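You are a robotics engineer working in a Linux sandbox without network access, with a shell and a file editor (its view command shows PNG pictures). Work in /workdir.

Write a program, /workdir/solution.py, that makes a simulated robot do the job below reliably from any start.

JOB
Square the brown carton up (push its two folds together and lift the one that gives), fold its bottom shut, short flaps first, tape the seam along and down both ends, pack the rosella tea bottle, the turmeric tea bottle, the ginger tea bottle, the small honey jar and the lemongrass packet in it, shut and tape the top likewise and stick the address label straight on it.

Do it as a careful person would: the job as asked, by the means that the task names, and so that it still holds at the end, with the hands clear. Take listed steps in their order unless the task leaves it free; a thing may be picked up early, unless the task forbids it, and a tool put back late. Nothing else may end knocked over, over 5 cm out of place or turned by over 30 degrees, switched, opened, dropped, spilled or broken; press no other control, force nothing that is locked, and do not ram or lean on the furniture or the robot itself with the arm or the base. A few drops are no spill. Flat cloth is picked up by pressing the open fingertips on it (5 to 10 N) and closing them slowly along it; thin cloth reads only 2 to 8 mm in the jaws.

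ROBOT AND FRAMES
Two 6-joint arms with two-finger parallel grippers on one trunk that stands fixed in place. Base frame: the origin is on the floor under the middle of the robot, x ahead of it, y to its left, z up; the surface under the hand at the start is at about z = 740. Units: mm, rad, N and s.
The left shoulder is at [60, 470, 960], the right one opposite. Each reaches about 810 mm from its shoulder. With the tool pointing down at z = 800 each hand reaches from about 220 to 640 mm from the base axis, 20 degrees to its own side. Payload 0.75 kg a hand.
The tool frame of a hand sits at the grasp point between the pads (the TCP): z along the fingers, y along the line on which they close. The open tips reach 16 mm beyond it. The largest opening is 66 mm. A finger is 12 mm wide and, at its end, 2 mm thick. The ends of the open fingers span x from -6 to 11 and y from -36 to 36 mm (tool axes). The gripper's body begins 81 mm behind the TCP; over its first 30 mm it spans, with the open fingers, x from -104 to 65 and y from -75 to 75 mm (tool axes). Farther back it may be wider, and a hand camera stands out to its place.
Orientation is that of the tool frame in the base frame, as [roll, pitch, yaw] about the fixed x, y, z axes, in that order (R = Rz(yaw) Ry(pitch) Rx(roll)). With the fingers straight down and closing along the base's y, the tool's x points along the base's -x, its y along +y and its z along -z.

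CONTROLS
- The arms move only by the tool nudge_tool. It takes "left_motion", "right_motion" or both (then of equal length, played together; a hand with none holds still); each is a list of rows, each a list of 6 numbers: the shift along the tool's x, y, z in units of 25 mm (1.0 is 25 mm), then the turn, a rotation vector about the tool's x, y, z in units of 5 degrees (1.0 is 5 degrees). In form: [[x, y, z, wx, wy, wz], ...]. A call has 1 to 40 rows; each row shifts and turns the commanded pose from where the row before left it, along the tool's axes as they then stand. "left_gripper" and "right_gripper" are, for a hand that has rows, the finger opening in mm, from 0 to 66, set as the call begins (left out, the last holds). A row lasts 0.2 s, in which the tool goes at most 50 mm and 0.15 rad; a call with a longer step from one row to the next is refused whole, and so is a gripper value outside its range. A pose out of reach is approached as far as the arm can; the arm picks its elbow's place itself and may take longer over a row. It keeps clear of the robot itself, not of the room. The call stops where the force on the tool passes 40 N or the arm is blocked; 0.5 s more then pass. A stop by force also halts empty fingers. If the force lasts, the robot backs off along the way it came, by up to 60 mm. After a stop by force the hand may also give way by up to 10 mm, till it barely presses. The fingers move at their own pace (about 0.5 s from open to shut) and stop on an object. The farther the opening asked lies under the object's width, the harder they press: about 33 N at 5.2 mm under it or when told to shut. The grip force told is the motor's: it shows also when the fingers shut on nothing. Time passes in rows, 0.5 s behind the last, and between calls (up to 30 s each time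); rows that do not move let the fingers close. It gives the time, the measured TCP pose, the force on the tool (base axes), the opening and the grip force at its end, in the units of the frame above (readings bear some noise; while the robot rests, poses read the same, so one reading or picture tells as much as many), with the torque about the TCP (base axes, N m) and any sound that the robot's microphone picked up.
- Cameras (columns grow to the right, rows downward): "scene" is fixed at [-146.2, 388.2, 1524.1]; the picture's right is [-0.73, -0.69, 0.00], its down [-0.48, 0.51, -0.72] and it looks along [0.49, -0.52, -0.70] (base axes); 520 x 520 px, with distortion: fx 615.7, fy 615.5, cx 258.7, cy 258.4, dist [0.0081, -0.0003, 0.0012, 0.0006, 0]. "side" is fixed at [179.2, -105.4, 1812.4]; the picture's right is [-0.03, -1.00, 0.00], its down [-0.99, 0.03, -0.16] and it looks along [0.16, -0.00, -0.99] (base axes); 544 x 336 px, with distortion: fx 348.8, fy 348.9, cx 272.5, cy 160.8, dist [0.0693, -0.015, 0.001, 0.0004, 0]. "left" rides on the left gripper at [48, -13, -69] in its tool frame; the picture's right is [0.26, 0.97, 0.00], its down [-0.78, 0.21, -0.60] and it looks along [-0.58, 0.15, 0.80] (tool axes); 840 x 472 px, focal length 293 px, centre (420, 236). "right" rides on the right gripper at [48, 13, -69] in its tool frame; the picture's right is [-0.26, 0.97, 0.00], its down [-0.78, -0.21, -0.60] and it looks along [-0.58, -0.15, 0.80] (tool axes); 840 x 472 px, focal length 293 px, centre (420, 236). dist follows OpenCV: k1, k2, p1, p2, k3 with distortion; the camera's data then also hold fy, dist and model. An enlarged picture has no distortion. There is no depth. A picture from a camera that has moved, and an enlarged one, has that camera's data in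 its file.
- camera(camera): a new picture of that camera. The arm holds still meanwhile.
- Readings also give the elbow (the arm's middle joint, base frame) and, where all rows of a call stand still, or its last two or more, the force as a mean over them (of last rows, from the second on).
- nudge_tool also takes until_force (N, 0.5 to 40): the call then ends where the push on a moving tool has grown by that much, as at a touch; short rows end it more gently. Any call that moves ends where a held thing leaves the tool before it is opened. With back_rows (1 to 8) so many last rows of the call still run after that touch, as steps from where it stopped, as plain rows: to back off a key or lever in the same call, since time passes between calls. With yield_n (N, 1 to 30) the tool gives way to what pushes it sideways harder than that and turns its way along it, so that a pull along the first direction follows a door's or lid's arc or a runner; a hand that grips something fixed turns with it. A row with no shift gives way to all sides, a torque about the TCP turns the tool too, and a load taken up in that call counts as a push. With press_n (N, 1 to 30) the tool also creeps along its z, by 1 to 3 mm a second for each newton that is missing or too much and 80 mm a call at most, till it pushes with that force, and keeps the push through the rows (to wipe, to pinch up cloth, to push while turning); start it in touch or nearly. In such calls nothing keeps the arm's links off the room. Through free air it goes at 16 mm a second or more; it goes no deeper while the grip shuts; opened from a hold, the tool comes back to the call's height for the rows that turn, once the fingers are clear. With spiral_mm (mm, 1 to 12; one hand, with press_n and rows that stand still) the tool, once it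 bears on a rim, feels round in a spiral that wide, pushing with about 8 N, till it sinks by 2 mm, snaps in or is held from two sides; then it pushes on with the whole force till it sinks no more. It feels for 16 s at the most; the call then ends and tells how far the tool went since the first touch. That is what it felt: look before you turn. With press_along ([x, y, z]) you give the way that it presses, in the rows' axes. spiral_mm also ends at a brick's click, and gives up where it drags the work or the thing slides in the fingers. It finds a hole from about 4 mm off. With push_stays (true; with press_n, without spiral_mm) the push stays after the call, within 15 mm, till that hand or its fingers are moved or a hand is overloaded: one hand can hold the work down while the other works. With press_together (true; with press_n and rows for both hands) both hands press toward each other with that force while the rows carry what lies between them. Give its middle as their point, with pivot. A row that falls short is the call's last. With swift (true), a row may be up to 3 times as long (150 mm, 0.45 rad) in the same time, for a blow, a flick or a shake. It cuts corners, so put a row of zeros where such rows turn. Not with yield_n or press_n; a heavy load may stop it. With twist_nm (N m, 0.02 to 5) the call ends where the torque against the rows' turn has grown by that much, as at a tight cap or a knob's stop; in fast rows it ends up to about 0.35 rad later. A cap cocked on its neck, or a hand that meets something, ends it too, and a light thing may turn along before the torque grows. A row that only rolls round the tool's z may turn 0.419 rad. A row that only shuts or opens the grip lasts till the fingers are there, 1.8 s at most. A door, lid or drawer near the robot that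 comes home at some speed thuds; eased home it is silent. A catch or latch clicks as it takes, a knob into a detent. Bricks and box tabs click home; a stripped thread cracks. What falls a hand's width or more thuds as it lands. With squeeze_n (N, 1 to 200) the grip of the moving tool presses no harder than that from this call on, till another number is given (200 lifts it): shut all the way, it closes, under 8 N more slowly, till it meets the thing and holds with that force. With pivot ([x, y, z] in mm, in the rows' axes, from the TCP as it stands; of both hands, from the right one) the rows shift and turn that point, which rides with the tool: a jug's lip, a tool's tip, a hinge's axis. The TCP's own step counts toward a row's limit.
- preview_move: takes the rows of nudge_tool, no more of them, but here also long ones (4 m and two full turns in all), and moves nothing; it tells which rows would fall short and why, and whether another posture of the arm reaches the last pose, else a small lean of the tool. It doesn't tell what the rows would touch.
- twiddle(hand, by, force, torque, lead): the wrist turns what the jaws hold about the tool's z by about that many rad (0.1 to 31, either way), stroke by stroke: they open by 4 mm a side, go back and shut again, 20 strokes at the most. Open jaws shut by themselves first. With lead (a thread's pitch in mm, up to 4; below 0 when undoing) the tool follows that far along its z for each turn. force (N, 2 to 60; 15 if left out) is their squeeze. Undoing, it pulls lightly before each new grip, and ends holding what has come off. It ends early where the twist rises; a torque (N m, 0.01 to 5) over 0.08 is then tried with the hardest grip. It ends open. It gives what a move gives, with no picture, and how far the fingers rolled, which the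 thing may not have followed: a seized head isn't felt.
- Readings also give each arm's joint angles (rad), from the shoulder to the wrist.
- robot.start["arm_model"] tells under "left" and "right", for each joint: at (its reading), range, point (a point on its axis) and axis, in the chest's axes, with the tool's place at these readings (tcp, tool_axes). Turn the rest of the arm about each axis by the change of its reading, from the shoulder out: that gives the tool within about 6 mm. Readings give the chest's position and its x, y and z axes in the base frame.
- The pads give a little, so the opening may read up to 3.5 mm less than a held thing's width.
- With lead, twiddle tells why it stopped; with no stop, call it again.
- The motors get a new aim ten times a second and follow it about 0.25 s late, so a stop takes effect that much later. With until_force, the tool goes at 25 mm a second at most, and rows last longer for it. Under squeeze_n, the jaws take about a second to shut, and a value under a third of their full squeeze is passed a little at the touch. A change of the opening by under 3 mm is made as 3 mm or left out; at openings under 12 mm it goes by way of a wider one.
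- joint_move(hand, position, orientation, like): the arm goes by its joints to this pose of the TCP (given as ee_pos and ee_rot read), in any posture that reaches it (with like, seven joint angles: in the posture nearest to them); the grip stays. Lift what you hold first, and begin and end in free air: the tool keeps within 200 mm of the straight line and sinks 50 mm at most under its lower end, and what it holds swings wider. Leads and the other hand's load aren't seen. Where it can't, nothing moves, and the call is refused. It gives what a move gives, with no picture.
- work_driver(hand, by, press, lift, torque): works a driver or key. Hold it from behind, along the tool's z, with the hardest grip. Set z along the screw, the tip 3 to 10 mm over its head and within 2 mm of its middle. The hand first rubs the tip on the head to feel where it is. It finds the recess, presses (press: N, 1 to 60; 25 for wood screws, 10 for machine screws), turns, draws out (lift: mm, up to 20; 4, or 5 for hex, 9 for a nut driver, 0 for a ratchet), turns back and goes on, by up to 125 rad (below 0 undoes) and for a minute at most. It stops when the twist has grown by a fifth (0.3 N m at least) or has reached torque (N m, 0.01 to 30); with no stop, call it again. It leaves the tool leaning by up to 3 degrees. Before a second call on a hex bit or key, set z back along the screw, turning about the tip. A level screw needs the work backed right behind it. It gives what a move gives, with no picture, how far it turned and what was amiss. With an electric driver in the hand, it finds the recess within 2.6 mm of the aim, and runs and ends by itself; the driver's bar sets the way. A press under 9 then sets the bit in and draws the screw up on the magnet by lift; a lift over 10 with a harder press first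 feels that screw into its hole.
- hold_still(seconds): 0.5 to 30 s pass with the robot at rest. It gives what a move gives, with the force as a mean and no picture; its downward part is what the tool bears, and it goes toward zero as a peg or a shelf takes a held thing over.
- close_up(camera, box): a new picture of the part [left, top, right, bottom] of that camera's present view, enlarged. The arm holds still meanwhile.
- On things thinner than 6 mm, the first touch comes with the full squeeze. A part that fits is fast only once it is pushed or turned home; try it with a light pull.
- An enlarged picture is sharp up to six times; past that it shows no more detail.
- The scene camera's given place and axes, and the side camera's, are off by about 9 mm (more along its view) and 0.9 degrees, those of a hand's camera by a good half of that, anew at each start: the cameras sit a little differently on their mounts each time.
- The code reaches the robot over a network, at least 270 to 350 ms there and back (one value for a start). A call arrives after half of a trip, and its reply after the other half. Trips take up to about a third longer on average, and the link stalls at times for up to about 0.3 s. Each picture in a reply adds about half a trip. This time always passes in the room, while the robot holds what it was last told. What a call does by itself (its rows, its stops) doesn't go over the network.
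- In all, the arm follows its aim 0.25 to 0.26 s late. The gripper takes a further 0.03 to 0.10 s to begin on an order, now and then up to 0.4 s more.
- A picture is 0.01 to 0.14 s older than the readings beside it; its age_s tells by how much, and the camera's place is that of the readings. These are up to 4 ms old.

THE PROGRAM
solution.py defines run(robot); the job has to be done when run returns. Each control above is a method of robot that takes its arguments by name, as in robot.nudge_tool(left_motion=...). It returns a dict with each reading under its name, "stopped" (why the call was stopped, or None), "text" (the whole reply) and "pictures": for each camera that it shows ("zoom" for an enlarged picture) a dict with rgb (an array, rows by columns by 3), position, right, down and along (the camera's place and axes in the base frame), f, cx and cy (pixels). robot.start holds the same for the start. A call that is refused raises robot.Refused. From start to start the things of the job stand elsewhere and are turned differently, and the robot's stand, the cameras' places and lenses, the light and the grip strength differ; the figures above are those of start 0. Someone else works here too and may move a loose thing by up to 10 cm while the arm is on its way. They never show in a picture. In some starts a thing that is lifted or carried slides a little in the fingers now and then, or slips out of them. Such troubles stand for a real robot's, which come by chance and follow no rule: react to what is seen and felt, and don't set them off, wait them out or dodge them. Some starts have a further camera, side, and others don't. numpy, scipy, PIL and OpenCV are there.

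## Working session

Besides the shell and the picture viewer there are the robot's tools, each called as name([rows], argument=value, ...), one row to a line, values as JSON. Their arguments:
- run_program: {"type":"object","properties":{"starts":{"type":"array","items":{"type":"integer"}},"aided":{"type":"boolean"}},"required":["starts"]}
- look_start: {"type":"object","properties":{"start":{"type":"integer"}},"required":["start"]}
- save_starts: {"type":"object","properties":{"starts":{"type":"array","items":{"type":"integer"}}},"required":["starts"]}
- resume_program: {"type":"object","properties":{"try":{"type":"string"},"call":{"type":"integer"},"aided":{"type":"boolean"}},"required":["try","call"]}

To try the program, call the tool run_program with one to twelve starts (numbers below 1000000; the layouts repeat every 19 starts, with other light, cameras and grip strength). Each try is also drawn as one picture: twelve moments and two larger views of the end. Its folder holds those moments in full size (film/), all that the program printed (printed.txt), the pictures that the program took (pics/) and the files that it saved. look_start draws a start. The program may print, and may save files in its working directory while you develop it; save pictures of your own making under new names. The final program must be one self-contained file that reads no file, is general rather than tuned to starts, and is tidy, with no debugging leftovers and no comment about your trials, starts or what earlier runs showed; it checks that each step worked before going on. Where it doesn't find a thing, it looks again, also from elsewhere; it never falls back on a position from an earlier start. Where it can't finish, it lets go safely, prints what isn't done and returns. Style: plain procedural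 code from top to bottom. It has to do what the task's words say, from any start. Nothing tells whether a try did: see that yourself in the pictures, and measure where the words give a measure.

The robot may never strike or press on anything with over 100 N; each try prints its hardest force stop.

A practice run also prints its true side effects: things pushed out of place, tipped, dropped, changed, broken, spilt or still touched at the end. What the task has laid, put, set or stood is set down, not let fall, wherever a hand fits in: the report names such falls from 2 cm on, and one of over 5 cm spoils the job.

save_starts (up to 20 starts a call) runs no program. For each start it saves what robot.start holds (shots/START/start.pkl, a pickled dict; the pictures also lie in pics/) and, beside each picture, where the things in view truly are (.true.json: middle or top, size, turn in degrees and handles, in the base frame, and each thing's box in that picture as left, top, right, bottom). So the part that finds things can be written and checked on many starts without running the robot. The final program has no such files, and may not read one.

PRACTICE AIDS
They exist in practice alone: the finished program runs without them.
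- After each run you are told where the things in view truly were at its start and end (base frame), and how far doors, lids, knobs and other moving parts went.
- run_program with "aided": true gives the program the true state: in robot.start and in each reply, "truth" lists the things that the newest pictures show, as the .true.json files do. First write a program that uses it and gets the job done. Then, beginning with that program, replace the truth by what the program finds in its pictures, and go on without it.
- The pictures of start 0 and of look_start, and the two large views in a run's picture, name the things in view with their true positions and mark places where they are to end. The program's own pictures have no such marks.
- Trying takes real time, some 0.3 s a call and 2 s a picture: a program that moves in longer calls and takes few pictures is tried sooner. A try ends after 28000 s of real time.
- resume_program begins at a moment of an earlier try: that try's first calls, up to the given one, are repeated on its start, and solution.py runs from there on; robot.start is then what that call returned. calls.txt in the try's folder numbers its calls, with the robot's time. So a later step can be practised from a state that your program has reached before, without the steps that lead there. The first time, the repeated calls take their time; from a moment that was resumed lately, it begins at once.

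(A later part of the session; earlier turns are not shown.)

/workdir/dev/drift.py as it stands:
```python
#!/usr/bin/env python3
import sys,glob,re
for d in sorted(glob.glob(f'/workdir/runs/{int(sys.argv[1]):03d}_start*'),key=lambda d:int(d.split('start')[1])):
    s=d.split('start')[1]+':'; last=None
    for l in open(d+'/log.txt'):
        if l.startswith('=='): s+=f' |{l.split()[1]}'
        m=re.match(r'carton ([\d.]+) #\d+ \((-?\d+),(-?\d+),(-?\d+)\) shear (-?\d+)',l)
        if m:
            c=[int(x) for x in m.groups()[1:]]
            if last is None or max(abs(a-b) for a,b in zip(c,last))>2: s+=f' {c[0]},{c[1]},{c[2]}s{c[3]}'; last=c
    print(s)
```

```bash
cd /workdir/dev; cat room.py
```

```text
REST = {"left": pose([360, 430, 1000], down(rad(-80), rad(20))), "right": pose([360, -440, 1080], down(rad(80), rad(20)))}


def solid(T, xs, ys, zs, radius=0):
    """A box in a frame, grown by a radius."""
    low, high = np.array([xs, ys, zs], float).T
    return inv(T @ pose((low + high) / 2)), (high - low) / 2, radius


def furnish(near, far):
    """The table, the board behind it and the robot's own stand as obstacles."""
    world, wide = np.eye(4), (-2000, 2000)
    G["room"]["table"] = [solid(world, (near, 2000), wide, (0, TABLE))]
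    G["room"]["board"] = [solid(pose([far, 0, TABLE], Ry(rad(12))), (0, 300), (-480, 120), (0, 420))]
    G["room"]["stand"] = [solid(world, (-500, 172), wide, (0, 834))] + [solid(pose(p), (0, 0), (0, 0), (-130, -20), 88) for p in SHOULDER.values()]


def hand_balls(hand, opening):
    """Balls (x, y, z, radius) in the tool's axes that cover a hand and its wrist."""
    balls = [(51, -13 if hand == "left" else 13, -82, 18), (30, 0, -98, 14), (-58, 0, -118, 29), (-88, 0, -118, 29),
             (0, 0, -130, 42), (0, 0, -165, 42), (0, 0, -200, 47)]
    balls += [(x, y, -88, 15) for x in (-12, 12) for y in np.linspace(-62, 62, 7)]
    for z in (13, 5, -6, -20, -38, -60):
        r = 0.2 * (16 - z) + 1.5
        wide = 6 + 0.34 * (16 - z) - r
        balls += [(x, side * (opening / 2 + r - 1), z, r) for side in (-1, 1) for x in (-wide, wide)]
    return np.array(balls, float)


def carried(T, balls):
    return np.c_[at(T, balls[:, :3]), balls[:, 3]]


def arm_balls(hand, q, opening):
    T, elbow, wrist = fk(hand, q)
    forearm = np.c_[np.linspace(wrist, elbow, 7)[1:], np.full(6, 42)]
    return np.vstack([carried(T, hand_balls(hand, opening)), forearm])


def distance(balls, solids):
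    """The least gap between balls and solids."""
    if not solids:
        return 1000.0
    frames, halves, radii = (np.array(column) for column in zip(*solids))
    d = np.abs(balls[:, :3] @ frames[:, :3, :3].transpose(0, 2, 1) + frames[:, None, :3, 3]) - halves[:, None]
    return float((np.linalg.norm(np.maximum(d, 0), axis=2) + np.minimum(d.max(2), 0) - radii[:, None] - balls[:, 3]).min())


def obstacles(*without):
    return [s for name, solids in G["room"].items() if not name.startswith(without) for s in solids]


def posture(hand, T, flip=False):
    """Joint angles for a pose that lies well within the arm's reach, else None."""
    q = ik(hand, T, flip)
    if q is None or np.linalg.norm(at(T, [0, 0, -HAND]) - SHOULDER[hand]) > 599 or abs(q[4]) < 0.15:
        return None
    return q if within(q - G["zero"][hand], 0.06) else None


def room_for(hand, poses, opening, solids, load=None):
    """The least gap that the arm and its load keep at these poses; -1000 if one is out of reach."""
    postures = [posture(hand, T) for T in poses]
    if any(q is None for q in postures) or (len(poses) > 1 and np.abs(np.diff(postures, axis=0)).max() > 2.5):
        return -1000.0
    balls = [arm_balls(hand, q, opening) for q in postures] + ([] if load is None else [carried(T, load) for T in poses])
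    return distance(np.vstack(balls), solids)


def route(hand, start, goal):
    """Joint angles at which to stop on a free way to the goal."""
    other = "left" if hand == "right" else "right"
    solids, others = obstacles(), arm_balls(other, joints(other), gap(other))

    def room(q):
        balls = arm_balls(hand, q, gap(hand))
        apart = np.linalg.norm(balls[:, None, :3] - others[:, :3], axis=2) - balls[:, 3:] - others[:, 3]
        return min(distance(balls, solids), apart.min() - 25)

    ends = [(fk(hand, q)[0][:3, 3], room(q)) for q in (start, goal)]

    def free(q):
        need = min(25, *(gap_ + 0.15 * np.linalg.norm(fk(hand, q)[0][:3, 3] - p) for p, gap_ in ends)) - 4
        return within(q - G["zero"][hand], 0.01) and room(q) > need

    chance = np.random.default_rng(0)
    for spread in np.linspace(0, 0.7, 1500):
        vias = [start + (goal - start) * t + chance.normal(0, spread, 6) for t in (0.25, 0.75)] if spread else []
        legs = list(zip([start] + vias, vias + [goal]))
        if all(free(q) and q[2] > 0.45 for q in vias) and all(
                free(q) for a, b in legs for q in np.linspace(a, b, 3 + int(np.abs(b - a).max() / 0.05))[1:-1]):
            return [q for a, b in legs for q in np.linspace(a, b, 2 + int((np.abs(b - a) * [1, 1, 1, 0.8, 1, 0.3]).max() / 0.9))[1:]]
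    raise Trouble(f"the {hand} hand finds no free way")


def set_grip(hand, opening, **options):
    return rel(hand, [0, 0, 0], grip=opening, rest=3, **options)


def go(hand, T, opening=None, flip=False):
    """Take an empty hand to a pose by a free way, its fingers set first."""
    if opening is not None and abs(gap(hand) - opening) > 2:
        set_grip(hand, opening, squeeze_n=200)
    goal = ik(hand, T, flip)
    if goal is None:
        raise Trouble(f"the {hand} hand cannot reach {np.round(T[:3, 3])}")
    for q in route(hand, joints(hand), goal):
        swing(hand, q)


def rest(*hands):
    for hand in hands or SHOULDER:
        if np.abs(G["aim"][hand] - REST[hand]).max() > 0.01:
            go(hand, REST[hand], 66)


def withdraw(*hands):
    """Back the hands out along their fingers and upward, as far as they can."""
    for hand in hands:
        back = -G["aim"][hand][:3, 2]
        for shift in (40 * back + 30 * Z, 40 * back, 20 * back):
            if ik(hand, shifted(G["aim"][hand], shift)) is not None:
                rel(hand, shift, step=10)
                break


def tip_at(point, R, end=(4, 0, 16)):
    """The pose with the fingers' ends at a point."""
    return pose(np.asarray(point, float) - R @ end, R)


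def leant(T, axis=None):
    """A pose of the left hand, leant about its fingertips toward the shoulder as far as the arm needs to reach it."""
    tip = at(T, (2, 0, 15))
    toward = np.cross(SHOULDER["left"] - tip, T[:3, 2])
    for angle in range(20):
        P = tip_at(tip, rotv(toward if axis is None else axis * (axis @ toward), rad(angle)) @ T[:3, :3], (2, 0, 15))
        if np.linalg.norm(at(P, [0, 0, -HAND]) - SHOULDER["left"]) < 600:
            break
    return P


def bearing(hand, point):
    return math.atan2(point[1] - SHOULDER[hand][1], point[0] - SHOULDER[hand][0])
```

```bash
cd /workdir/runs; ls -d 080*; ls 080*start5; cat 080*start5/printed.txt | tail -5; cd ../dev; cat lg; cat rc.py; cat t14.py
```

```text
080_start1
080_start10
080_start11
080_start12
080_start13
080_start15
080_start18
080_start4
080_start5
080_start6
080_start7
080_start9
calls.txt
film
film.png
kept.pkl
log.txt
pics
printed.txt
rec.pkl
solution.py
#!/usr/bin/env python3
"""lg run start [step0 [step1]] [-g regex] [-v regex]: part of a try's log"""
import sys,glob,re
a=sys.argv[1:]; opt={}
for o in ('-g','-v'):
    if o in a: i=a.index(o); opt[o]=a[i+1]; del a[i:i+2]
ds=sorted(glob.glob(f'/workdir/runs/{int(a[0]):03d}_start{a[1]}')); s0=int(a[2]) if len(a)>2 else 0; s1=int(a[3]) if len(a)>3 else s0 if len(a)>2 else 99
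for d in ds:
    step=s0 if len(a)<=2 else -1; print('##',d.split('/')[-1])
    for l in open(d+'/log.txt'):
        if l.startswith('=='): step=int(l.split()[1])
        if s0<=step<=s1 and ('-g' not in opt or re.search(opt['-g'],l)) and not('-v' in opt and re.search(opt['-v'],l)):
            l=re.sub(r'np\.float\d+\(([^)]*)\)',r'\1',re.sub(' +',' ',l.rstrip())).replace('[ ','[').replace(' ]',']').replace(' (the readings are from after the stop); the commanded pose is now the measured one','')
            print(l[:230])
#!/usr/bin/env python3
"""rc.py run start n0 n1: calls of a try with the true tool poses"""
import sys
exec(open('/workdir/dev/kp.py').read()) if __import__('os').chdir('/workdir/dev') is None else 0
run_,start,n0,n1=map(int,sys.argv[1:5])
R=pickle.load(open(rdir(run_,start)+'/rec.pkl','rb'))
for r in R:
    if 'G' in r: g=r['G']
    if n0<=r['n']<=n1 and 'left_ee_pos' in r['reply'] and r['name'] not in('camera','close_up'):
        G.update(g); G['now']=r['reply']; a=r['args']
        hs=[h for h in SHOULDER if h+'_motion' in a or a.get('hand')==h]
        s=f"{r['n']} {r['name'][:5]} t={r['reply']['time_s']:.0f}"
        for h in hs:
            s+=f" |{h[0]} rows={len(a.get(h+'_motion',[]))} grip={a.get(h+'_gripper')} at={tool(h)[:3,3].round(1)} aim={G['aim'][h][:3,3].round(1)} F={force(h).round()} g={gap(h)}"
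        print(s.replace('  ',' '), a.get('squeeze_n',''), (r['reply']['stopped'] or '')[:70], r['reply'].get('heard') or '')
import pickle,sys,glob
run,start,a,b=map(int,sys.argv[1:5])
R=pickle.load(open(glob.glob(f'/workdir/runs/{run:03d}_start{start}')[0]+'/rec.pkl','rb'))
for r in R:
    if a<=r['n']<=b and r['reply'].get('truth'):
        s=''
        for t in r['reply']['truth']:
            if any(t['name'].endswith(w) for w in sys.argv[5:]): s+=f" {t['name'].split()[0]} {[round(x) for x in t['centre']]} y{t.get('yaw')} t{t.get('tilt')}"
        print(r['n'],r['name'],r['args'].get('camera',''),s)
```

```bash
cd /workdir/dev; ./drift.py 80 2>&1 | tail -30
```

```text
1: |0 |1 305,-204,-6s8 306,-184,-7s-7 |2 368,-155,68s-8 |3 363,-162,68s-1 372,-158,70s-1 375,-152,67s-1 |4 |5 367,-157,66s4 |6 363,-162,65s5 |7 360,-161,66s4 357,-154,66s2 |8 |9
4: |0 |1
5: |0 |1
6: |0 |1 276,-200,-4s-6 |2 352,-155,69s-14 |3 339,-162,72s-8 351,-164,72s-5 358,-170,73s-3 353,-167,68s-3 360,-159,63s-2 |4 360,-155,62s-4 |5 356,-161,68s4 |6 350,-166,68s3
7: |0 |1 302,-199,-4s2 303,-187,-4s-7 |2 375,-163,68s-8 |3 374,-165,68s-1 381,-175,69s-1 376,-167,71s0 381,-166,68s0 |4 383,-167,69s-4 |5 376,-157,68s4 |6 371,-163,69s4
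9: |0 |1
10: |0 |1
11: |0 |1 273,-165,-6s-5 |2 355,-160,68s-6 |3 350,-164,66s-1 355,-171,67s-1 360,-167,64s-2 |4 359,-166,64s-5 |5 354,-160,69s3 |6 351,-161,68s4 |7 347,-164,67s4 347,-153,63s1 |8 344,-153,64s0 |9 347,-153,64s1
12: |0 |1 278,-203,-1s-6 |2 351,-156,69s-11 |3 349,-162,68s-2 354,-166,70s-1 360,-161,66s-1 |4 360,-160,68s-4 |5 355,-161,68s4 |6 353,-165,69s1 |7 350,-161,67s5 348,-165,68s4 346,-161,67s4 353,-178,61s3 367,-140,61s3 |8 368,-144,61s4 |9 367,-140,62s3
13: |0 |1
15: |0 |1
18: |0 |1 271,-196,-5s-6 |2 358,-160,70s-8 |3 359,-160,71s-3 370,-163,74s-3 363,-158,75s-2 355,-164,67s-2 357,-156,66s-1 367,-139,65s-2 378,-139,67s-6 403,-87,65s-3 |4
```

```bash
cd /workdir/dev; ./lg 80 5 1 | head -40; grep -n "" /workdir/runs/080_start5/calls.txt | sed -n '1,3p'; cat /workdir/runs/080_start5/printed.txt | head; 
```

```text
## 080_start5
== 1 squaring the carton up 79 195
plan -3.8 8.7 (327,-210,-0) (322,-270,-0) 0
transfer jar (306,-3,-0) -> (470,135,-0) lift 135 lean 0
 looks 0.94 [([-1.1, -0.1], 0.8)]
last look jar [-1.1 -0.1 0.]
took jar #87 t=220 |l [303 -2 796] e=[-1 1 -1] F=[-1 3 5] g=49.0
trouble #88 t=224 |l [306 -2 933] e=[0 0 0] F=[-1 1 1] g=2.0 <thud>
 GOODS OFF rosella [299. 81. 796.] tilt 0 off 8 small [344. 56. 765.] tilt 90 off 47
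TROUBLE a move was stopped (stopped in row 14 (left hand): the held thing left the tool; the commanded pose is now the measured one)
bottle [0.89, 0.87, 0.86, 0.43, 0.39]
jar [0.41, 0.35, 0.22]
packet [0.6, 0.35, 0.32]
bottle [0.89, 0.87, 0.86, 0.43, 0.37]
jar [0.4, 0.34, 0.19]
packet [0.6, 0.35, 0.32]
bottle [0.89, 0.88, 0.88, 0.42, 0.36]
jar [0.44, 0.34, 0.17]
packet [0.72, 0.31, 0.31]
bottle [0.89, 0.88, 0.88, 0.44, 0.36]
jar [0.5, 0.32, 0.18]
packet [0.71, 0.31, 0.3]
bottle [0.89, 0.88, 0.88, 0.43, 0.36]
jar [0.5, 0.28, 0.16]
packet [0.72, 0.31, 0.29]
FAILED the goods cannot be seen None
CRASH ['make_room(busy_balls(plan))', 'look_for_goods()', 'sought(find_goods, "goods", views_of([400, 80, 790], 330))', 'raise Trouble(f"the {what} cannot be seen")', '<run_path>.Trouble: the goods cannot be seen'] None
END 113 260
1:1 1.5 s joint_move
2:2 3.1 s joint_move
3:3 4.6 s joint_move
```

```bash
cd /workdir/dev; ./lg 80 6 6 | tail -30
```

```text
bottle [0.9, 0.87, 0.87, 0.45, 0.39]
jar [0.45, 0.26, 0.2]
packet [0.72, 0.36, 0.34]
berth jar 8.9 [31. -47. -130.5]
pack jar (260,93,70)
 looks 0.71 [([0.1, 0.0], 0.81)]
last look jar [0.1 0. -0.]
took jar #677 t=1321 |r [261 93 796] e=[-1 0 -2] F=[-1 0 3] g=48.8
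trouble #679 t=1326 |r [263 100 931] e=[0 0 0] F=[-1 -2 -2] g=0.0 <thud>
 GOODS OFF small [311. 131. 765.] tilt 90 off 49 lemongrass [389. 121. 770.] tilt 0 off 31
TROUBLE a move was stopped (stopped in row 6 (right hand): the held thing left the tool; the commanded pose is now the measured one)
carton 0.52 #691 (350,-166,68) shear 2 flaps [-39 -32 0 2] | off [52. 141.3 5.5] yaw -0.2 th 88 [-34.4, -37.0, 0.0, 0.0]
bottle [0.88, 0.87, 0.83, 0.51, 0.45]
jar [0.29, 0.29, 0.25]
packet [0.64, 0.35, 0.33]
bottle [0.88, 0.87, 0.83, 0.51, 0.45]
jar [0.29, 0.29, 0.23]
packet [0.64, 0.35, 0.33]
bottle [0.92, 0.89, 0.88, 0.44, 0.44]
jar [0.35, 0.27, 0.22]
packet [0.73, 0.39, 0.36]
bottle [0.9, 0.87, 0.86, 0.45, 0.42]
jar [0.33, 0.26, 0.19]
packet [0.71, 0.38, 0.38]
bottle [0.92, 0.9, 0.89, 0.44, 0.4]
jar [0.31, 0.3, 0.19]
packet [0.73, 0.45, 0.4]
FAILED the goods cannot be seen None
CRASH ['look_for_goods()', 'sought(find_goods, "goods", views_of([400, 80, 790], 330))', 'raise Trouble(f"the {what} cannot be seen")', '<run_path>.Trouble: the goods cannot be seen'] None
END 712 1371
```

```bash
cd /workdir/dev; ./rc.py 80 6 674 680; python3 t14.py 80 6 674 680 jar; ./rc.py 80 5 85 89;  python3 t14.py 80 5 85 89 jar; for s in 1 7 11 12 18 4 9 10 13 15; do ./lg 80 $s -g "took|held|left the tool|transfer|thud"; done
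```

```text
674 nudge t=1316 |r rows=1 grip=None at=[260.9 92. 828.8] aim=[262.1 93.7 830. ] F=[ -3. -10.  1.] g=65.6   
676 nudge t=1318 |r rows=7 grip=None at=[261.4 93.1 796.1] aim=[262.2 93.7 798. ] F=[-0. 0. 3.] g=65.6   
677 nudge t=1321 |r rows=7 grip=0.0 at=[261.1 93.3 795.6] aim=[262.2 93.7 798. ] F=[-1. 0. 3.] g=48.8 22  
678 nudge t=1323 |r rows=7 grip=None at=[259.9 90.7 853.9] aim=[260.1 93.3 858. ] F=[ 0. 2. -9.] g=48.8   
679 nudge t=1326 |r rows=40 grip=None at=[262.6 100. 931.1] aim=[262.6 100. 931.1] F=[-1. -2. -2.] g=0.0  stopped in row 6 (right hand): the held thing left the tool; the comma thud
680 nudge t=1328 |r rows=9 grip=None at=[258.6 90.9 852.6] aim=[260.1 93.3 858. ] F=[-0. 1. 3.] g=0.0   
674 nudge_tool   small [258, 91, 772] y-102.0 t0
675 camera right  small [258, 91, 772] y-102.0 t0
676 nudge_tool   small [258, 91, 772] y-102.0 t0
677 nudge_tool   small [258, 91, 772] y-101.0 t0
678 nudge_tool   small [257, 88, 830] y-101.0 t0
679 nudge_tool   small [309, 128, 765] y-65.0 t90
680 nudge_tool   small [309, 128, 765] y-65.0 t90
86 nudge t=217 |l rows=7 grip=None at=[303.9 -2.5 796.9] aim=[304.1 -3. 797. ] F=[ 1. -2. 3.] g=66.1   
87 nudge t=220 |l rows=7 grip=0.0 at=[303.4 -2.4 795.9] aim=[304.1 -3. 797. ] F=[-1. 3. 5.] g=49.0 22  
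88 nudge t=224 |l rows=14 grip=None at=[306.2 -2.1 932.9] aim=[306.2 -2.1 932.9] F=[-1. 1. 1.] g=2.0  stopped in row 14 (left hand): the held thing left the tool; the comma thud
89 nudge t=225 |l rows=1 grip=None at=[305.8 -2.1 928.3] aim=[305.6 -2.9 932. ] F=[ 1. -0. 3.] g=0.0   
85 camera left  small [311, -2, 772] y112.0 t0
86 nudge_tool   small [311, -2, 772] y112.0 t0
87 nudge_tool   small [311, -3, 772] y112.0 t0
88 nudge_tool   small [350, 57, 765] y146.0 t90
89 nudge_tool   small [350, 57, 765] y146.0 t90
## 080_start1
transfer bottle 1 (346,58,-0) -> (320,105,-0) lift 30 lean 0
took bottle 1 #85 t=218 |l [346 56 843] e=[-1 -1 -1] F=[4 -8 8] g=27.9
held bottle 1 [-1.4 -0.7 2.6] 0.61
 held off: before [-0.7 -0.7 -0.3] after [-0.7 -0.7 -0.3] tilt 0 0.2 0.2
transfer bottle 2 (321,103,-0) -> (320,415,-0) lift 135 lean 0
took bottle 2 #458 t=935 |l [321 101 844] e=[0 -1 0] F=[2 0 6] g=28.5
held bottle 2 [-1.3 -0.8 0.6] 0.63
 held off: before [-0.1 -0.1 -0.6] after [-0.1 -0.1 -0.6] tilt 0 0.0 0.0
transfer jar (530,14,-0) -> (320,110,-90) lift 90 lean 36
took jar #488 t=987 |l [529 12 795] e=[-1 0 -2] F=[-8 11 4] g=48.6
held jar [-3. -2.4 1.] 0.71
 held off: before [0.5 -0.9 -0.1] after [0.5 -0.9 -0.1] tilt 0 0.4 0.4
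took jar #524 t=1045 |r [318 112 796] e=[-2 0 -2] F=[0 -1 3] g=48.6
held jar [-3.9 -3.9 2.1] 0.7
 held off: before [-1.8 1.9 0.7] after [-1.8 1.9 0.7] tilt 1 0.4 0.4
transfer packet (428,112,113) -> (335,95,44) lift 90 lean 0
took packet #558 t=1106 |l [428 113 792] e=[-1 1 -1] F=[-2 2 3] g=42.9
held packet [0.2 -0.1 -1.4] 0.7
 held off: before [0.8 0.6 0.4] after [0.8 0.6 0.4] tilt 0 0.2 0.2
took packet #588 t=1152 |r [338 96 793] e=[0 -1 -1] F=[0 -1 4] g=42.9
held packet [0.1 -1.6 -3.1] 0.76
 held off: before [-1.3 -0.6 -2.8] after [-1.3 -0.6 -2.8] tilt 12 11.9 11.9
transfer bottle 1 (372,210,-0) -> (335,80,-0) lift 30 lean 0
took bottle 1 #622 t=1213 |l [374 209 844] e=[1 0 0] F=[-1 0 8] g=27.9
held bottle 1 [0.1 0.6 0.2] 0.52
 held off: before [-0.1 -0.1 0.5] after [-0.1 -0.1 0.5] tilt 1 0.7 0.7
took bottle 1 #651 t=1257 |r [339 80 845] e=[0 -1 0] F=[-4 -7 6] g=29.1
held bottle 1 [-3.4 0.6 -2.5] 0.7
 held off: before [-0.6 -1.4 0.] after [-0.6 -1.4 0.] tilt 0 0.6 0.6
transfer bottle 2 (414,279,-0) -> (320,65,-0) lift 30 lean 0
took bottle 2 #686 t=1318 |l [415 279 844] e=[1 0 0] F=[2 -1 6] g=27.6
held bottle 2 [-1.1 -1.6 2.2] 0.52
 held off: before [-0.5 0.9 0.5] after [-0.5 0.9 0.5] tilt 0 0.5 0.5
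transfer bottle 3 (323,416,-0) -> (590,415,-0) lift 30 lean 0
took bottle 3 #712 t=1361 |l [323 415 844] e=[1 -1 0] F=[0 1 6] g=27.9
held bottle 3 [-0.5 1.2 -0.7] 0.7
 held off: before [0.8 -0.7 -0.6] after [0.8 -0.7 -0.6] tilt 0 0.3 0.3
took bottle 2 #739 t=1405 |r [320 69 846] e=[-1 1 1] F=[1 3 4] g=28.5
held bottle 2 [-2. -6.3 5.5] 0.45
 held off: before [-2.7 0.3 -20.9] after [-2.7 0.3 -20.9] tilt 1 0.1 0.1
held bottle 2 [7.3 8.2 -2.8] 0.49
 held off: before [-5.8 0. -15.3] after [-5.8 0. -15.3] tilt 4 0.4 0.4
transfer bottle 2 (312,48,-0) -> (320,65,-0) lift 30 lean 24
took bottle 2 #782 t=1484 |l [312 47 845] e=[0 0 1] F=[1 -1 6] g=29.1
held bottle 2 [0.3 -0.5 -0.7] 0.49
 held off: before [-1.2 0.4 -0.1] after [-1.2 0.4 -0.1] tilt 1 0.3 0.3
took bottle 2 #809 t=1525 |r [319 66 843] e=[-1 1 -2] F=[5 12 8] g=30.3
held bottle 2 [0.5 -0.2 1.] 0.55
 held off: before [0. 1.6 -1.] after [0. 1.6 -1.] tilt 0 0.3 0.3
transfer bottle 3 (593,414,-0) -> (350,80,-0) lift 30 lean 0
took bottle 3 #845 t=1588 |l [592 415 844] e=[0 0 0] F=[-5 0 7] g=28.2
held bottle 3 [-9. 1.8 -4.5] 0.55
 held off: before [-0.7 -0. 0.4] after [-0.7 -0. 0.4] tilt 0 0.2 0.2
took bottle 3 #872 t=1634 |r [350 83 845] e=[0 1 0] F=[1 2 8] g=29.1
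held bottle 3 [0.7 3.3 -0.3] 0.64
 held off: before [2.1 1.3 0.8] after [2.1 1.3 0.8] tilt 0 0.3 0.3
## 080_start7
transfer bottle 1 (348,52,-0) -> (500,180,-0) lift 90 lean 0
took bottle 1 #87 t=225 |l [348 53 842] e=[1 1 -2] F=[-3 5 8] g=30.8
held bottle 1 [-0.3 -0.6 -1.3] 0.74
 held off: before [-0.1 -0.2 -1.3] after [-0.1 -0.2 -1.3] tilt 0 0.4 0.4
transfer jar (456,99,-0) -> (365,95,-0) lift 90 lean 0
took jar #510 t=1074 |l [456 100 795] e=[0 1 -2] F=[5 -6 8] g=49.4
held jar [1.8 1.1 -0.6] 0.6
 held off: before [-0. 0.2 0.1] after [-0. 0.2 0.1] tilt 0 0.0 0.0
## 080_start11
transfer jar (359,55,-0) -> (335,90,-0) lift 30 lean 0
took jar #86 t=214 |l [356 57 795] e=[-2 1 -2] F=[-3 4 2] g=48.0
held jar [-1.7 -1.1 0.2] 0.69
 held off: before [0.1 -0.6 0.4] after [0.1 -0.6 0.4] tilt 0 0.1 0.1
transfer bottle 1 (425,-27,-0) -> (545,180,-45) lift 30 lean 12
took bottle 1 #109 t=252 |l [422 -28 840] e=[-2 0 -4] F=[-1 1 6] g=30.1
held bottle 1 [3.2 10.8 -13.4] 0.37
 held off: before [-2.3 -2.7 -0.5] after [-2.3 -2.7 -0.5] tilt 0 0.3 0.3
transfer bottle 2 (287,-104,-0) -> (380,270,-0) lift 90 lean 24
took bottle 2 #129 t=289 |l [287 -106 843] e=[0 1 -1] F=[-1 4 6] g=29.8
held bottle 2 [-1.3 0.3 -0.6] 0.74
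 held off: before [0.5 -2. 0.6] after [0.5 -2. 0.6] tilt 0 0.7 0.7
took jar #533 t=1066 |r [334 93 798] e=[-2 1 0] F=[-2 -7 3] g=48.6
held jar [-2.1 0.5 -2.6] 0.7
 held off: before [0.3 -1.2 -1.3] after [0.3 -1.2 -1.3] tilt 0 0.4 0.4
transfer packet (428,153,143) -> (320,95,45) lift 90 lean 0
took packet #568 t=1129 |l [428 152 792] e=[0 0 -1] F=[-1 0 2] g=43.0
held packet [0.1 -0. -2.2] 0.54
 held off: before [-0.6 1.1 -0.2] after [-0.6 1.1 -0.2] tilt 1 0.2 0.2
took packet #603 t=1186 |r [315 92 791] e=[-1 -3 -3] F=[1 3 2] g=43.0
held packet [0.4 5.1 -4.1] 0.71
 held off: before [1.6 -1.1 -1.3] after [1.6 -1.1 -1.3] tilt 12 11.9 11.9
transfer bottle 1 (539,177,-0) -> (320,80,-0) lift 30 lean 0
took bottle 1 #640 t=1252 |l [535 179 841] e=[-2 2 -3] F=[-6 4 2] g=27.8
held bottle 1 [0.9 1.6 -4.] 0.5
 held off: before [-0.1 1.2 -1.] after [-0.1 1.2 -1.] tilt 1 0.3 0.3
took bottle 1 #669 t=1299 |r [320 81 842] e=[0 0 -3] F=[4 9 6] g=29.1
held bottle 1 [0.4 2. -2.] 0.75
 held off: before [0.6 -1.4 -0.8] after [0.6 -1.4 -0.8] tilt 1 0.4 0.4
transfer bottle 2 (304,208,-0) -> (290,65,-0) lift 30 lean 0
took bottle 2 #705 t=1363 |l [305 206 844] e=[0 -1 0] F=[2 -2 4] g=28.5
held bottle 2 [-0.8 -1.2 0.5] 0.56
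 held off: before [-0.4 0.9 0.5] after [-0.4 0.9 0.5] tilt 0 0.3 0.3
took bottle 2 #734 t=1407 |r [290 64 843] e=[0 0 -2] F=[5 11 8] g=29.0
held bottle 2 [-0.1 1.5 -4.1] 0.71
 held off: before [-0.7 -2. -1.2] after [-0.7 -2. -1.2] tilt 1 0.3 0.3
transfer bottle 3 (383,263,-0) -> (320,80,-0) lift 30 lean 0
took bottle 3 #769 t=1471 |l [382 263 843] e=[-1 0 -1] F=[0 0 3] g=28.3
held bottle 3 [-2.9 -2.2 6.2] 0.47
 held off: before [0.2 1. -0.] after [0.2 1. -0.] tilt 0 0.4 0.4
took bottle 3 #796 t=1516 |r [316 81 841] e=[-2 -1 -4] F=[-1 -3 1] g=28.6
held bottle 3 [1.5 3.1 -2.4] 0.71
 held off: before [2.2 0.9 -1.6] after [2.2 0.9 -1.6] tilt 0 0.2 0.2
## 080_start12
transfer jar (364,49,-0) -> (440,240,-0) lift 135 lean 0
took jar #84 t=219 |l [364 48 796] e=[-1 0 -1] F=[-1 1 7] g=49.5
held jar [1. 0.2 1.2] 0.43
 held off: before [-1.8 -0.3 1.1] after [-1.8 -0.3 1.1] tilt 0 0.5 0.5
transfer jar (439,241,-0) -> (275,50,90) lift 135 lean 0
took jar #471 t=979 |l [439 242 796] e=[-1 0 -1] F=[0 -1 2] g=48.5
held jar [-0.3 0.7 10.6] 0.72
 held off: before [-1.8 -0. -0.6] after [-1.8 -0. -0.6] tilt 1 0.4 0.4
took jar #513 t=1056 |r [273 51 795] e=[-1 -1 -3] F=[-1 -1 2] g=48.5
held jar [-1.5 1.6 -1.3] 0.75
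 held off: before [0.9 -3.7 -1.3] after [0.9 -3.7 -1.3] tilt 0 0.3 0.3
transfer packet (315,230,62) -> (350,80,-98) lift 135 lean 0
took packet #547 t=1118 |l [315 229 793] e=[0 0 0] F=[2 -2 3] g=43.2
held packet [1.9 0.8 0.4] 0.68
 held off: before [1.9 0.1 -0.3] after [1.9 0.1 -0.3] tilt 0 0.3 0.3
transfer bottle 2 (277,135,-0) -> (590,415,-0) lift 135 lean 0
took bottle 2 #576 t=1173 |l [277 134 843] e=[-1 0 -1] F=[0 -1 5] g=29.7
held bottle 2 [-1. -0.7 -0.3] 0.66
 held off: before [-2.1 -0.7 -1.] after [-2.1 -0.7 -1.] tilt 0 0.3 0.3
transfer packet (349,79,81) -> (305,95,67) lift 30 lean 0
took packet #607 t=1230 |l [350 81 792] e=[0 1 -1] F=[-2 2 3] g=43.2
held packet [-0.7 0.7 -1.6] 0.52
 held off: before [-0.7 -0.2 0.4] after [-0.7 -0.2 0.4] tilt 0 0.1 0.1
took packet #634 t=1274 |r [305 94 791] e=[-1 -1 -3] F=[1 -1 3] g=42.9
held packet [-1.1 0.5 -1.3] 0.62
 held off: before [-2. -4.3 -1.] after [-2. -4.3 -1.] tilt 12 11.9 11.9
transfer bottle 1 (576,14,-0) -> (320,80,-0) lift 30 lean 36
transfer bottle 1 (576,14,-0) -> (320,80,-0) lift 30 lean 36
transfer bottle 1 (576,14,-0) -> (320,80,-0) lift 30 lean 36
took bottle 1 #718 t=1412 |l [579 14 844] e=[0 -1 0] F=[-4 4 8] g=31.0
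held bottle 1 [-0.6 -1.7 -1.2] 0.47
 held off: before [0. 0.8 -2.] after [0. 0.8 -2.] tilt 1 0.5 0.5
took bottle 1 #745 t=1458 |r [319 83 843] e=[-1 0 -2] F=[-3 -6 2] g=31.0
held bottle 1 [-3.7 5. -6.4] 0.79
 held off: before [-1.7 -1.2 -3.] after [-1.7 -1.2 -3.] tilt 0 0.1 0.1
transfer bottle 2 (412,149,-0) -> (290,65,-0) lift 30 lean 0
took bottle 2 #780 t=1522 |l [413 147 843] e=[0 -1 -1] F=[2 -1 9] g=29.7
held bottle 2 [0.2 -0.5 -0.3] 0.48
 held off: before [-1.4 -1.2 -1.6] after [-1.4 -1.2 -1.6] tilt 1 0.2 0.2
took bottle 2 #808 t=1566 |r [288 63 841] e=[0 -1 -4] F=[0 0 5] g=31.4
held bottle 2 [-2.8 2.9 -6.] 0.6
 held off: before [1.6 -5. -3.2] after [1.6 -5. -3.2] tilt 1 0.2 0.2
transfer bottle 3 (588,416,-0) -> (320,80,-0) lift 30 lean 0
took bottle 3 #844 t=1631 |l [590 416 842] e=[0 0 -2] F=[-1 2 6] g=30.0
held bottle 3 [-1.8 -3.1 2.] 0.41
 held off: before [-1.5 -0.4 -2.2] after [-1.5 -0.4 -2.2] tilt 0 0.5 0.5
took bottle 3 #875 t=1685 |r [315 68 844] e=[1 0 -1] F=[3 4 5] g=29.4
held bottle 3 [1.4 1.2 -0.5] 0.63
 held off: before [1.9 2.4 -1.3] after [1.9 2.4 -1.3] tilt 1 0.2 0.2
## 080_start18
transfer jar (401,1,-0) -> (545,150,-0) lift 90 lean 0
took jar #99 t=236 |l [400 3 791] e=[-1 2 -6] F=[-8 12 1] g=49.2
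held jar [-3.3 -1.8 3.3] 0.6
 held off: before [2.2 -0.1 -1.7] after [2.2 -0.1 -1.7] tilt 0 0.2 0.2
transfer bottle 1 (290,-69,-0) -> (275,255,-0) lift 135 lean 12
took bottle 1 #121 t=276 |l [291 -73 844] e=[-1 1 0] F=[1 -1 7] g=33.2
held bottle 1 [-3.8 -3.2 1.1] 0.61
 held off: before [3.4 -1.4 -3.8] after [3.4 -1.4 -3.8] tilt 3 0.7 0.7
## 080_start4
transfer jar (376,48,-0) -> (380,60,-0) lift 30 lean 0
transfer bottle 2 (236,22,-0) -> (260,75,-0) lift 30 lean 0
took bottle 2 #99 t=236 |l [238 21 842] e=[0 1 -2] F=[1 -3 8] g=34.0
held bottle 2 [-0.6 -2.3 -0.4] 0.66
 held off: before [0. 1.8 -4.6] after [0. 1.8 -4.6] tilt 1 0.3 0.3
TROUBLE a move was stopped (stopped in row 3 (left hand): the held thing left the tool; the commanded pose is now the measured one)
transfer bottle 1 (238,-38,-0) -> (260,120,-0) lift 135 lean 0
took bottle 1 #130 t=280 |l [240 -38 840] e=[0 3 -4] F=[-5 11 1] g=36.9
transfer bottle 1 (239,-38,-0) -> (260,120,-0) lift 135 lean 0
took bottle 1 #148 t=308 |l [240 -40 843] e=[0 1 -1] F=[-1 2 7] g=33.4
held bottle 1 [-0.3 -2.7 -0.2] 0.76
 held off: before [0.6 0.8 -3.7] after [0.6 0.8 -3.7] tilt 1 0.4 0.4
transfer bottle 3 (337,-55,-0) -> (500,135,-0) lift 90 lean 12
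took bottle 3 #170 t=347 |l [340 -57 842] e=[-1 0 -2] F=[1 -2 3] g=37.0
transfer bottle 3 (338,-55,-0) -> (500,135,-0) lift 90 lean 12
took bottle 3 #188 t=374 |l [341 -56 840] e=[-1 1 -4] F=[0 0 1] g=37.0
transfer bottle 3 (339,-54,-0) -> (500,135,-0) lift 90 lean 12
took bottle 3 #206 t=402 |l [342 -56 841] e=[0 1 -3] F=[2 -1 2] g=37.0
transfer bottle 3 (340,-54,-0) -> (500,135,-0) lift 90 lean 12
took bottle 3 #224 t=430 |l [342 -55 841] e=[-1 1 -3] F=[1 -2 2] g=37.0
transfer bottle 3 (340,-53,-0) -> (500,135,-0) lift 90 lean 12
took bottle 3 #242 t=458 |l [342 -56 842] e=[0 1 -2] F=[2 -2 3] g=37.0
transfer bottle 3 (340,-53,-0) -> (500,135,-0) lift 90 lean 12
took bottle 3 #260 t=485 |l [343 -56 842] e=[0 0 -2] F=[-5 6 4] g=37.8
transfer bottle 3 (341,-54,-0) -> (500,135,-0) lift 90 lean 12
took bottle 3 #278 t=513 |l [343 -54 840] e=[0 3 -4] F=[-6 10 1] g=37.2
transfer bottle 3 (341,-54,-0) -> (500,135,-0) lift 90 lean 12
took bottle 3 #296 t=540 |l [344 -57 842] e=[0 0 -2] F=[1 -3 6] g=37.0
## 080_start9
transfer bottle 1 (304,32,-0) -> (335,210,-0) lift 135 lean 0
took bottle 1 #85 t=215 |l [305 32 843] e=[0 1 -1] F=[0 -1 8] g=29.0
held bottle 1 [-1.3 -0.9 0.] 0.68
 held off: before [0.4 0.8 -1.7] after [0.4 0.8 -1.7] tilt 0 0.3 0.3
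transfer jar (376,-42,-0) -> (365,75,45) lift 30 lean 12
took jar #110 t=261 |l [377 -42 796] e=[0 1 -1] F=[-2 3 3] g=48.1
held jar [-2.4 -3.8 0.5] 0.65
 held off: before [-1.4 2.5 -0.1] after [-1.4 2.5 -0.1] tilt 1 0.4 0.4
transfer bottle 3 (508,-69,-0) -> (530,255,45) lift 90 lean 36
transfer bottle 3 (507,-69,-0) -> (530,255,45) lift 90 lean 36
transfer bottle 3 (508,-69,-0) -> (530,270,45) lift 90 lean 36
transfer bottle 3 (507,-69,-0) -> (530,255,45) lift 90 lean 36
transfer bottle 3 (507,-69,-0) -> (530,255,45) lift 90 lean 36
transfer bottle 3 (507,-69,-0) -> (530,270,45) lift 90 lean 36
transfer bottle 3 (507,-69,-0) -> (530,270,45) lift 90 lean 36
transfer bottle 3 (507,-69,-0) -> (530,255,45) lift 90 lean 36
transfer bottle 3 (507,-69,-0) -> (530,255,45) lift 90 lean 36
transfer bottle 3 (507,-69,-0) -> (530,255,45) lift 90 lean 36
## 080_start10
transfer bottle 3 (390,65,-0) -> (335,105,-0) lift 30 lean 0
took bottle 3 #85 t=225 |l [392 67 842] e=[1 1 -2] F=[-1 -1 7] g=28.1
held bottle 3 [-0.5 -0.4 1.2] 0.58
 held off: before [1.3 2. -0.4] after [1.3 2. -0.4] tilt 0 0.3 0.3
transfer bottle 1 (315,-24,-0) -> (320,210,-0) lift 135 lean 0
took bottle 1 #103 t=257 |l [313 -23 842] e=[-2 0 -2] F=[0 2 3] g=28.3
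held bottle 1 [-0.6 -0.5 -1.6] 0.67
 held off: before [-0.8 0.4 -2.6] after [-0.8 0.4 -2.6] tilt 1 0.1 0.1
transfer bottle 2 (409,-45,-0) -> (410,255,-0) lift 90 lean 24
took bottle 2 #125 t=300 |l [410 -44 843] e=[0 0 -1] F=[3 -5 5] g=29.2
held bottle 2 [-0.7 -0.9 -1.4] 0.68
 held off: before [0.4 -0.7 -1.7] after [0.4 -0.7 -1.7] tilt 1 0.2 0.2
## 080_start13
transfer bottle 1 (460,17,-0) -> (440,105,-0) lift 30 lean 12
took bottle 1 #87 t=216 |l [458 18 842] e=[-2 1 -2] F=[-3 5 5] g=32.0
held bottle 1 [0.3 0.6 -2.7] 0.69
 held off: before [-0.2 -0.8 -2.] after [-0.2 -0.8 -2.] tilt 0 0.2 0.2
transfer jar (422,-50,-0) -> (545,225,-0) lift 135 lean 24
took jar #107 t=249 |l [422 -47 795] e=[-2 1 -2] F=[-7 8 3] g=48.4
held jar [-0.3 -1.7 1.5] 0.67
 held off: before [1.4 1.2 -1.1] after [1.4 1.2 -1.1] tilt 0 0.3 0.3
## 080_start15
```

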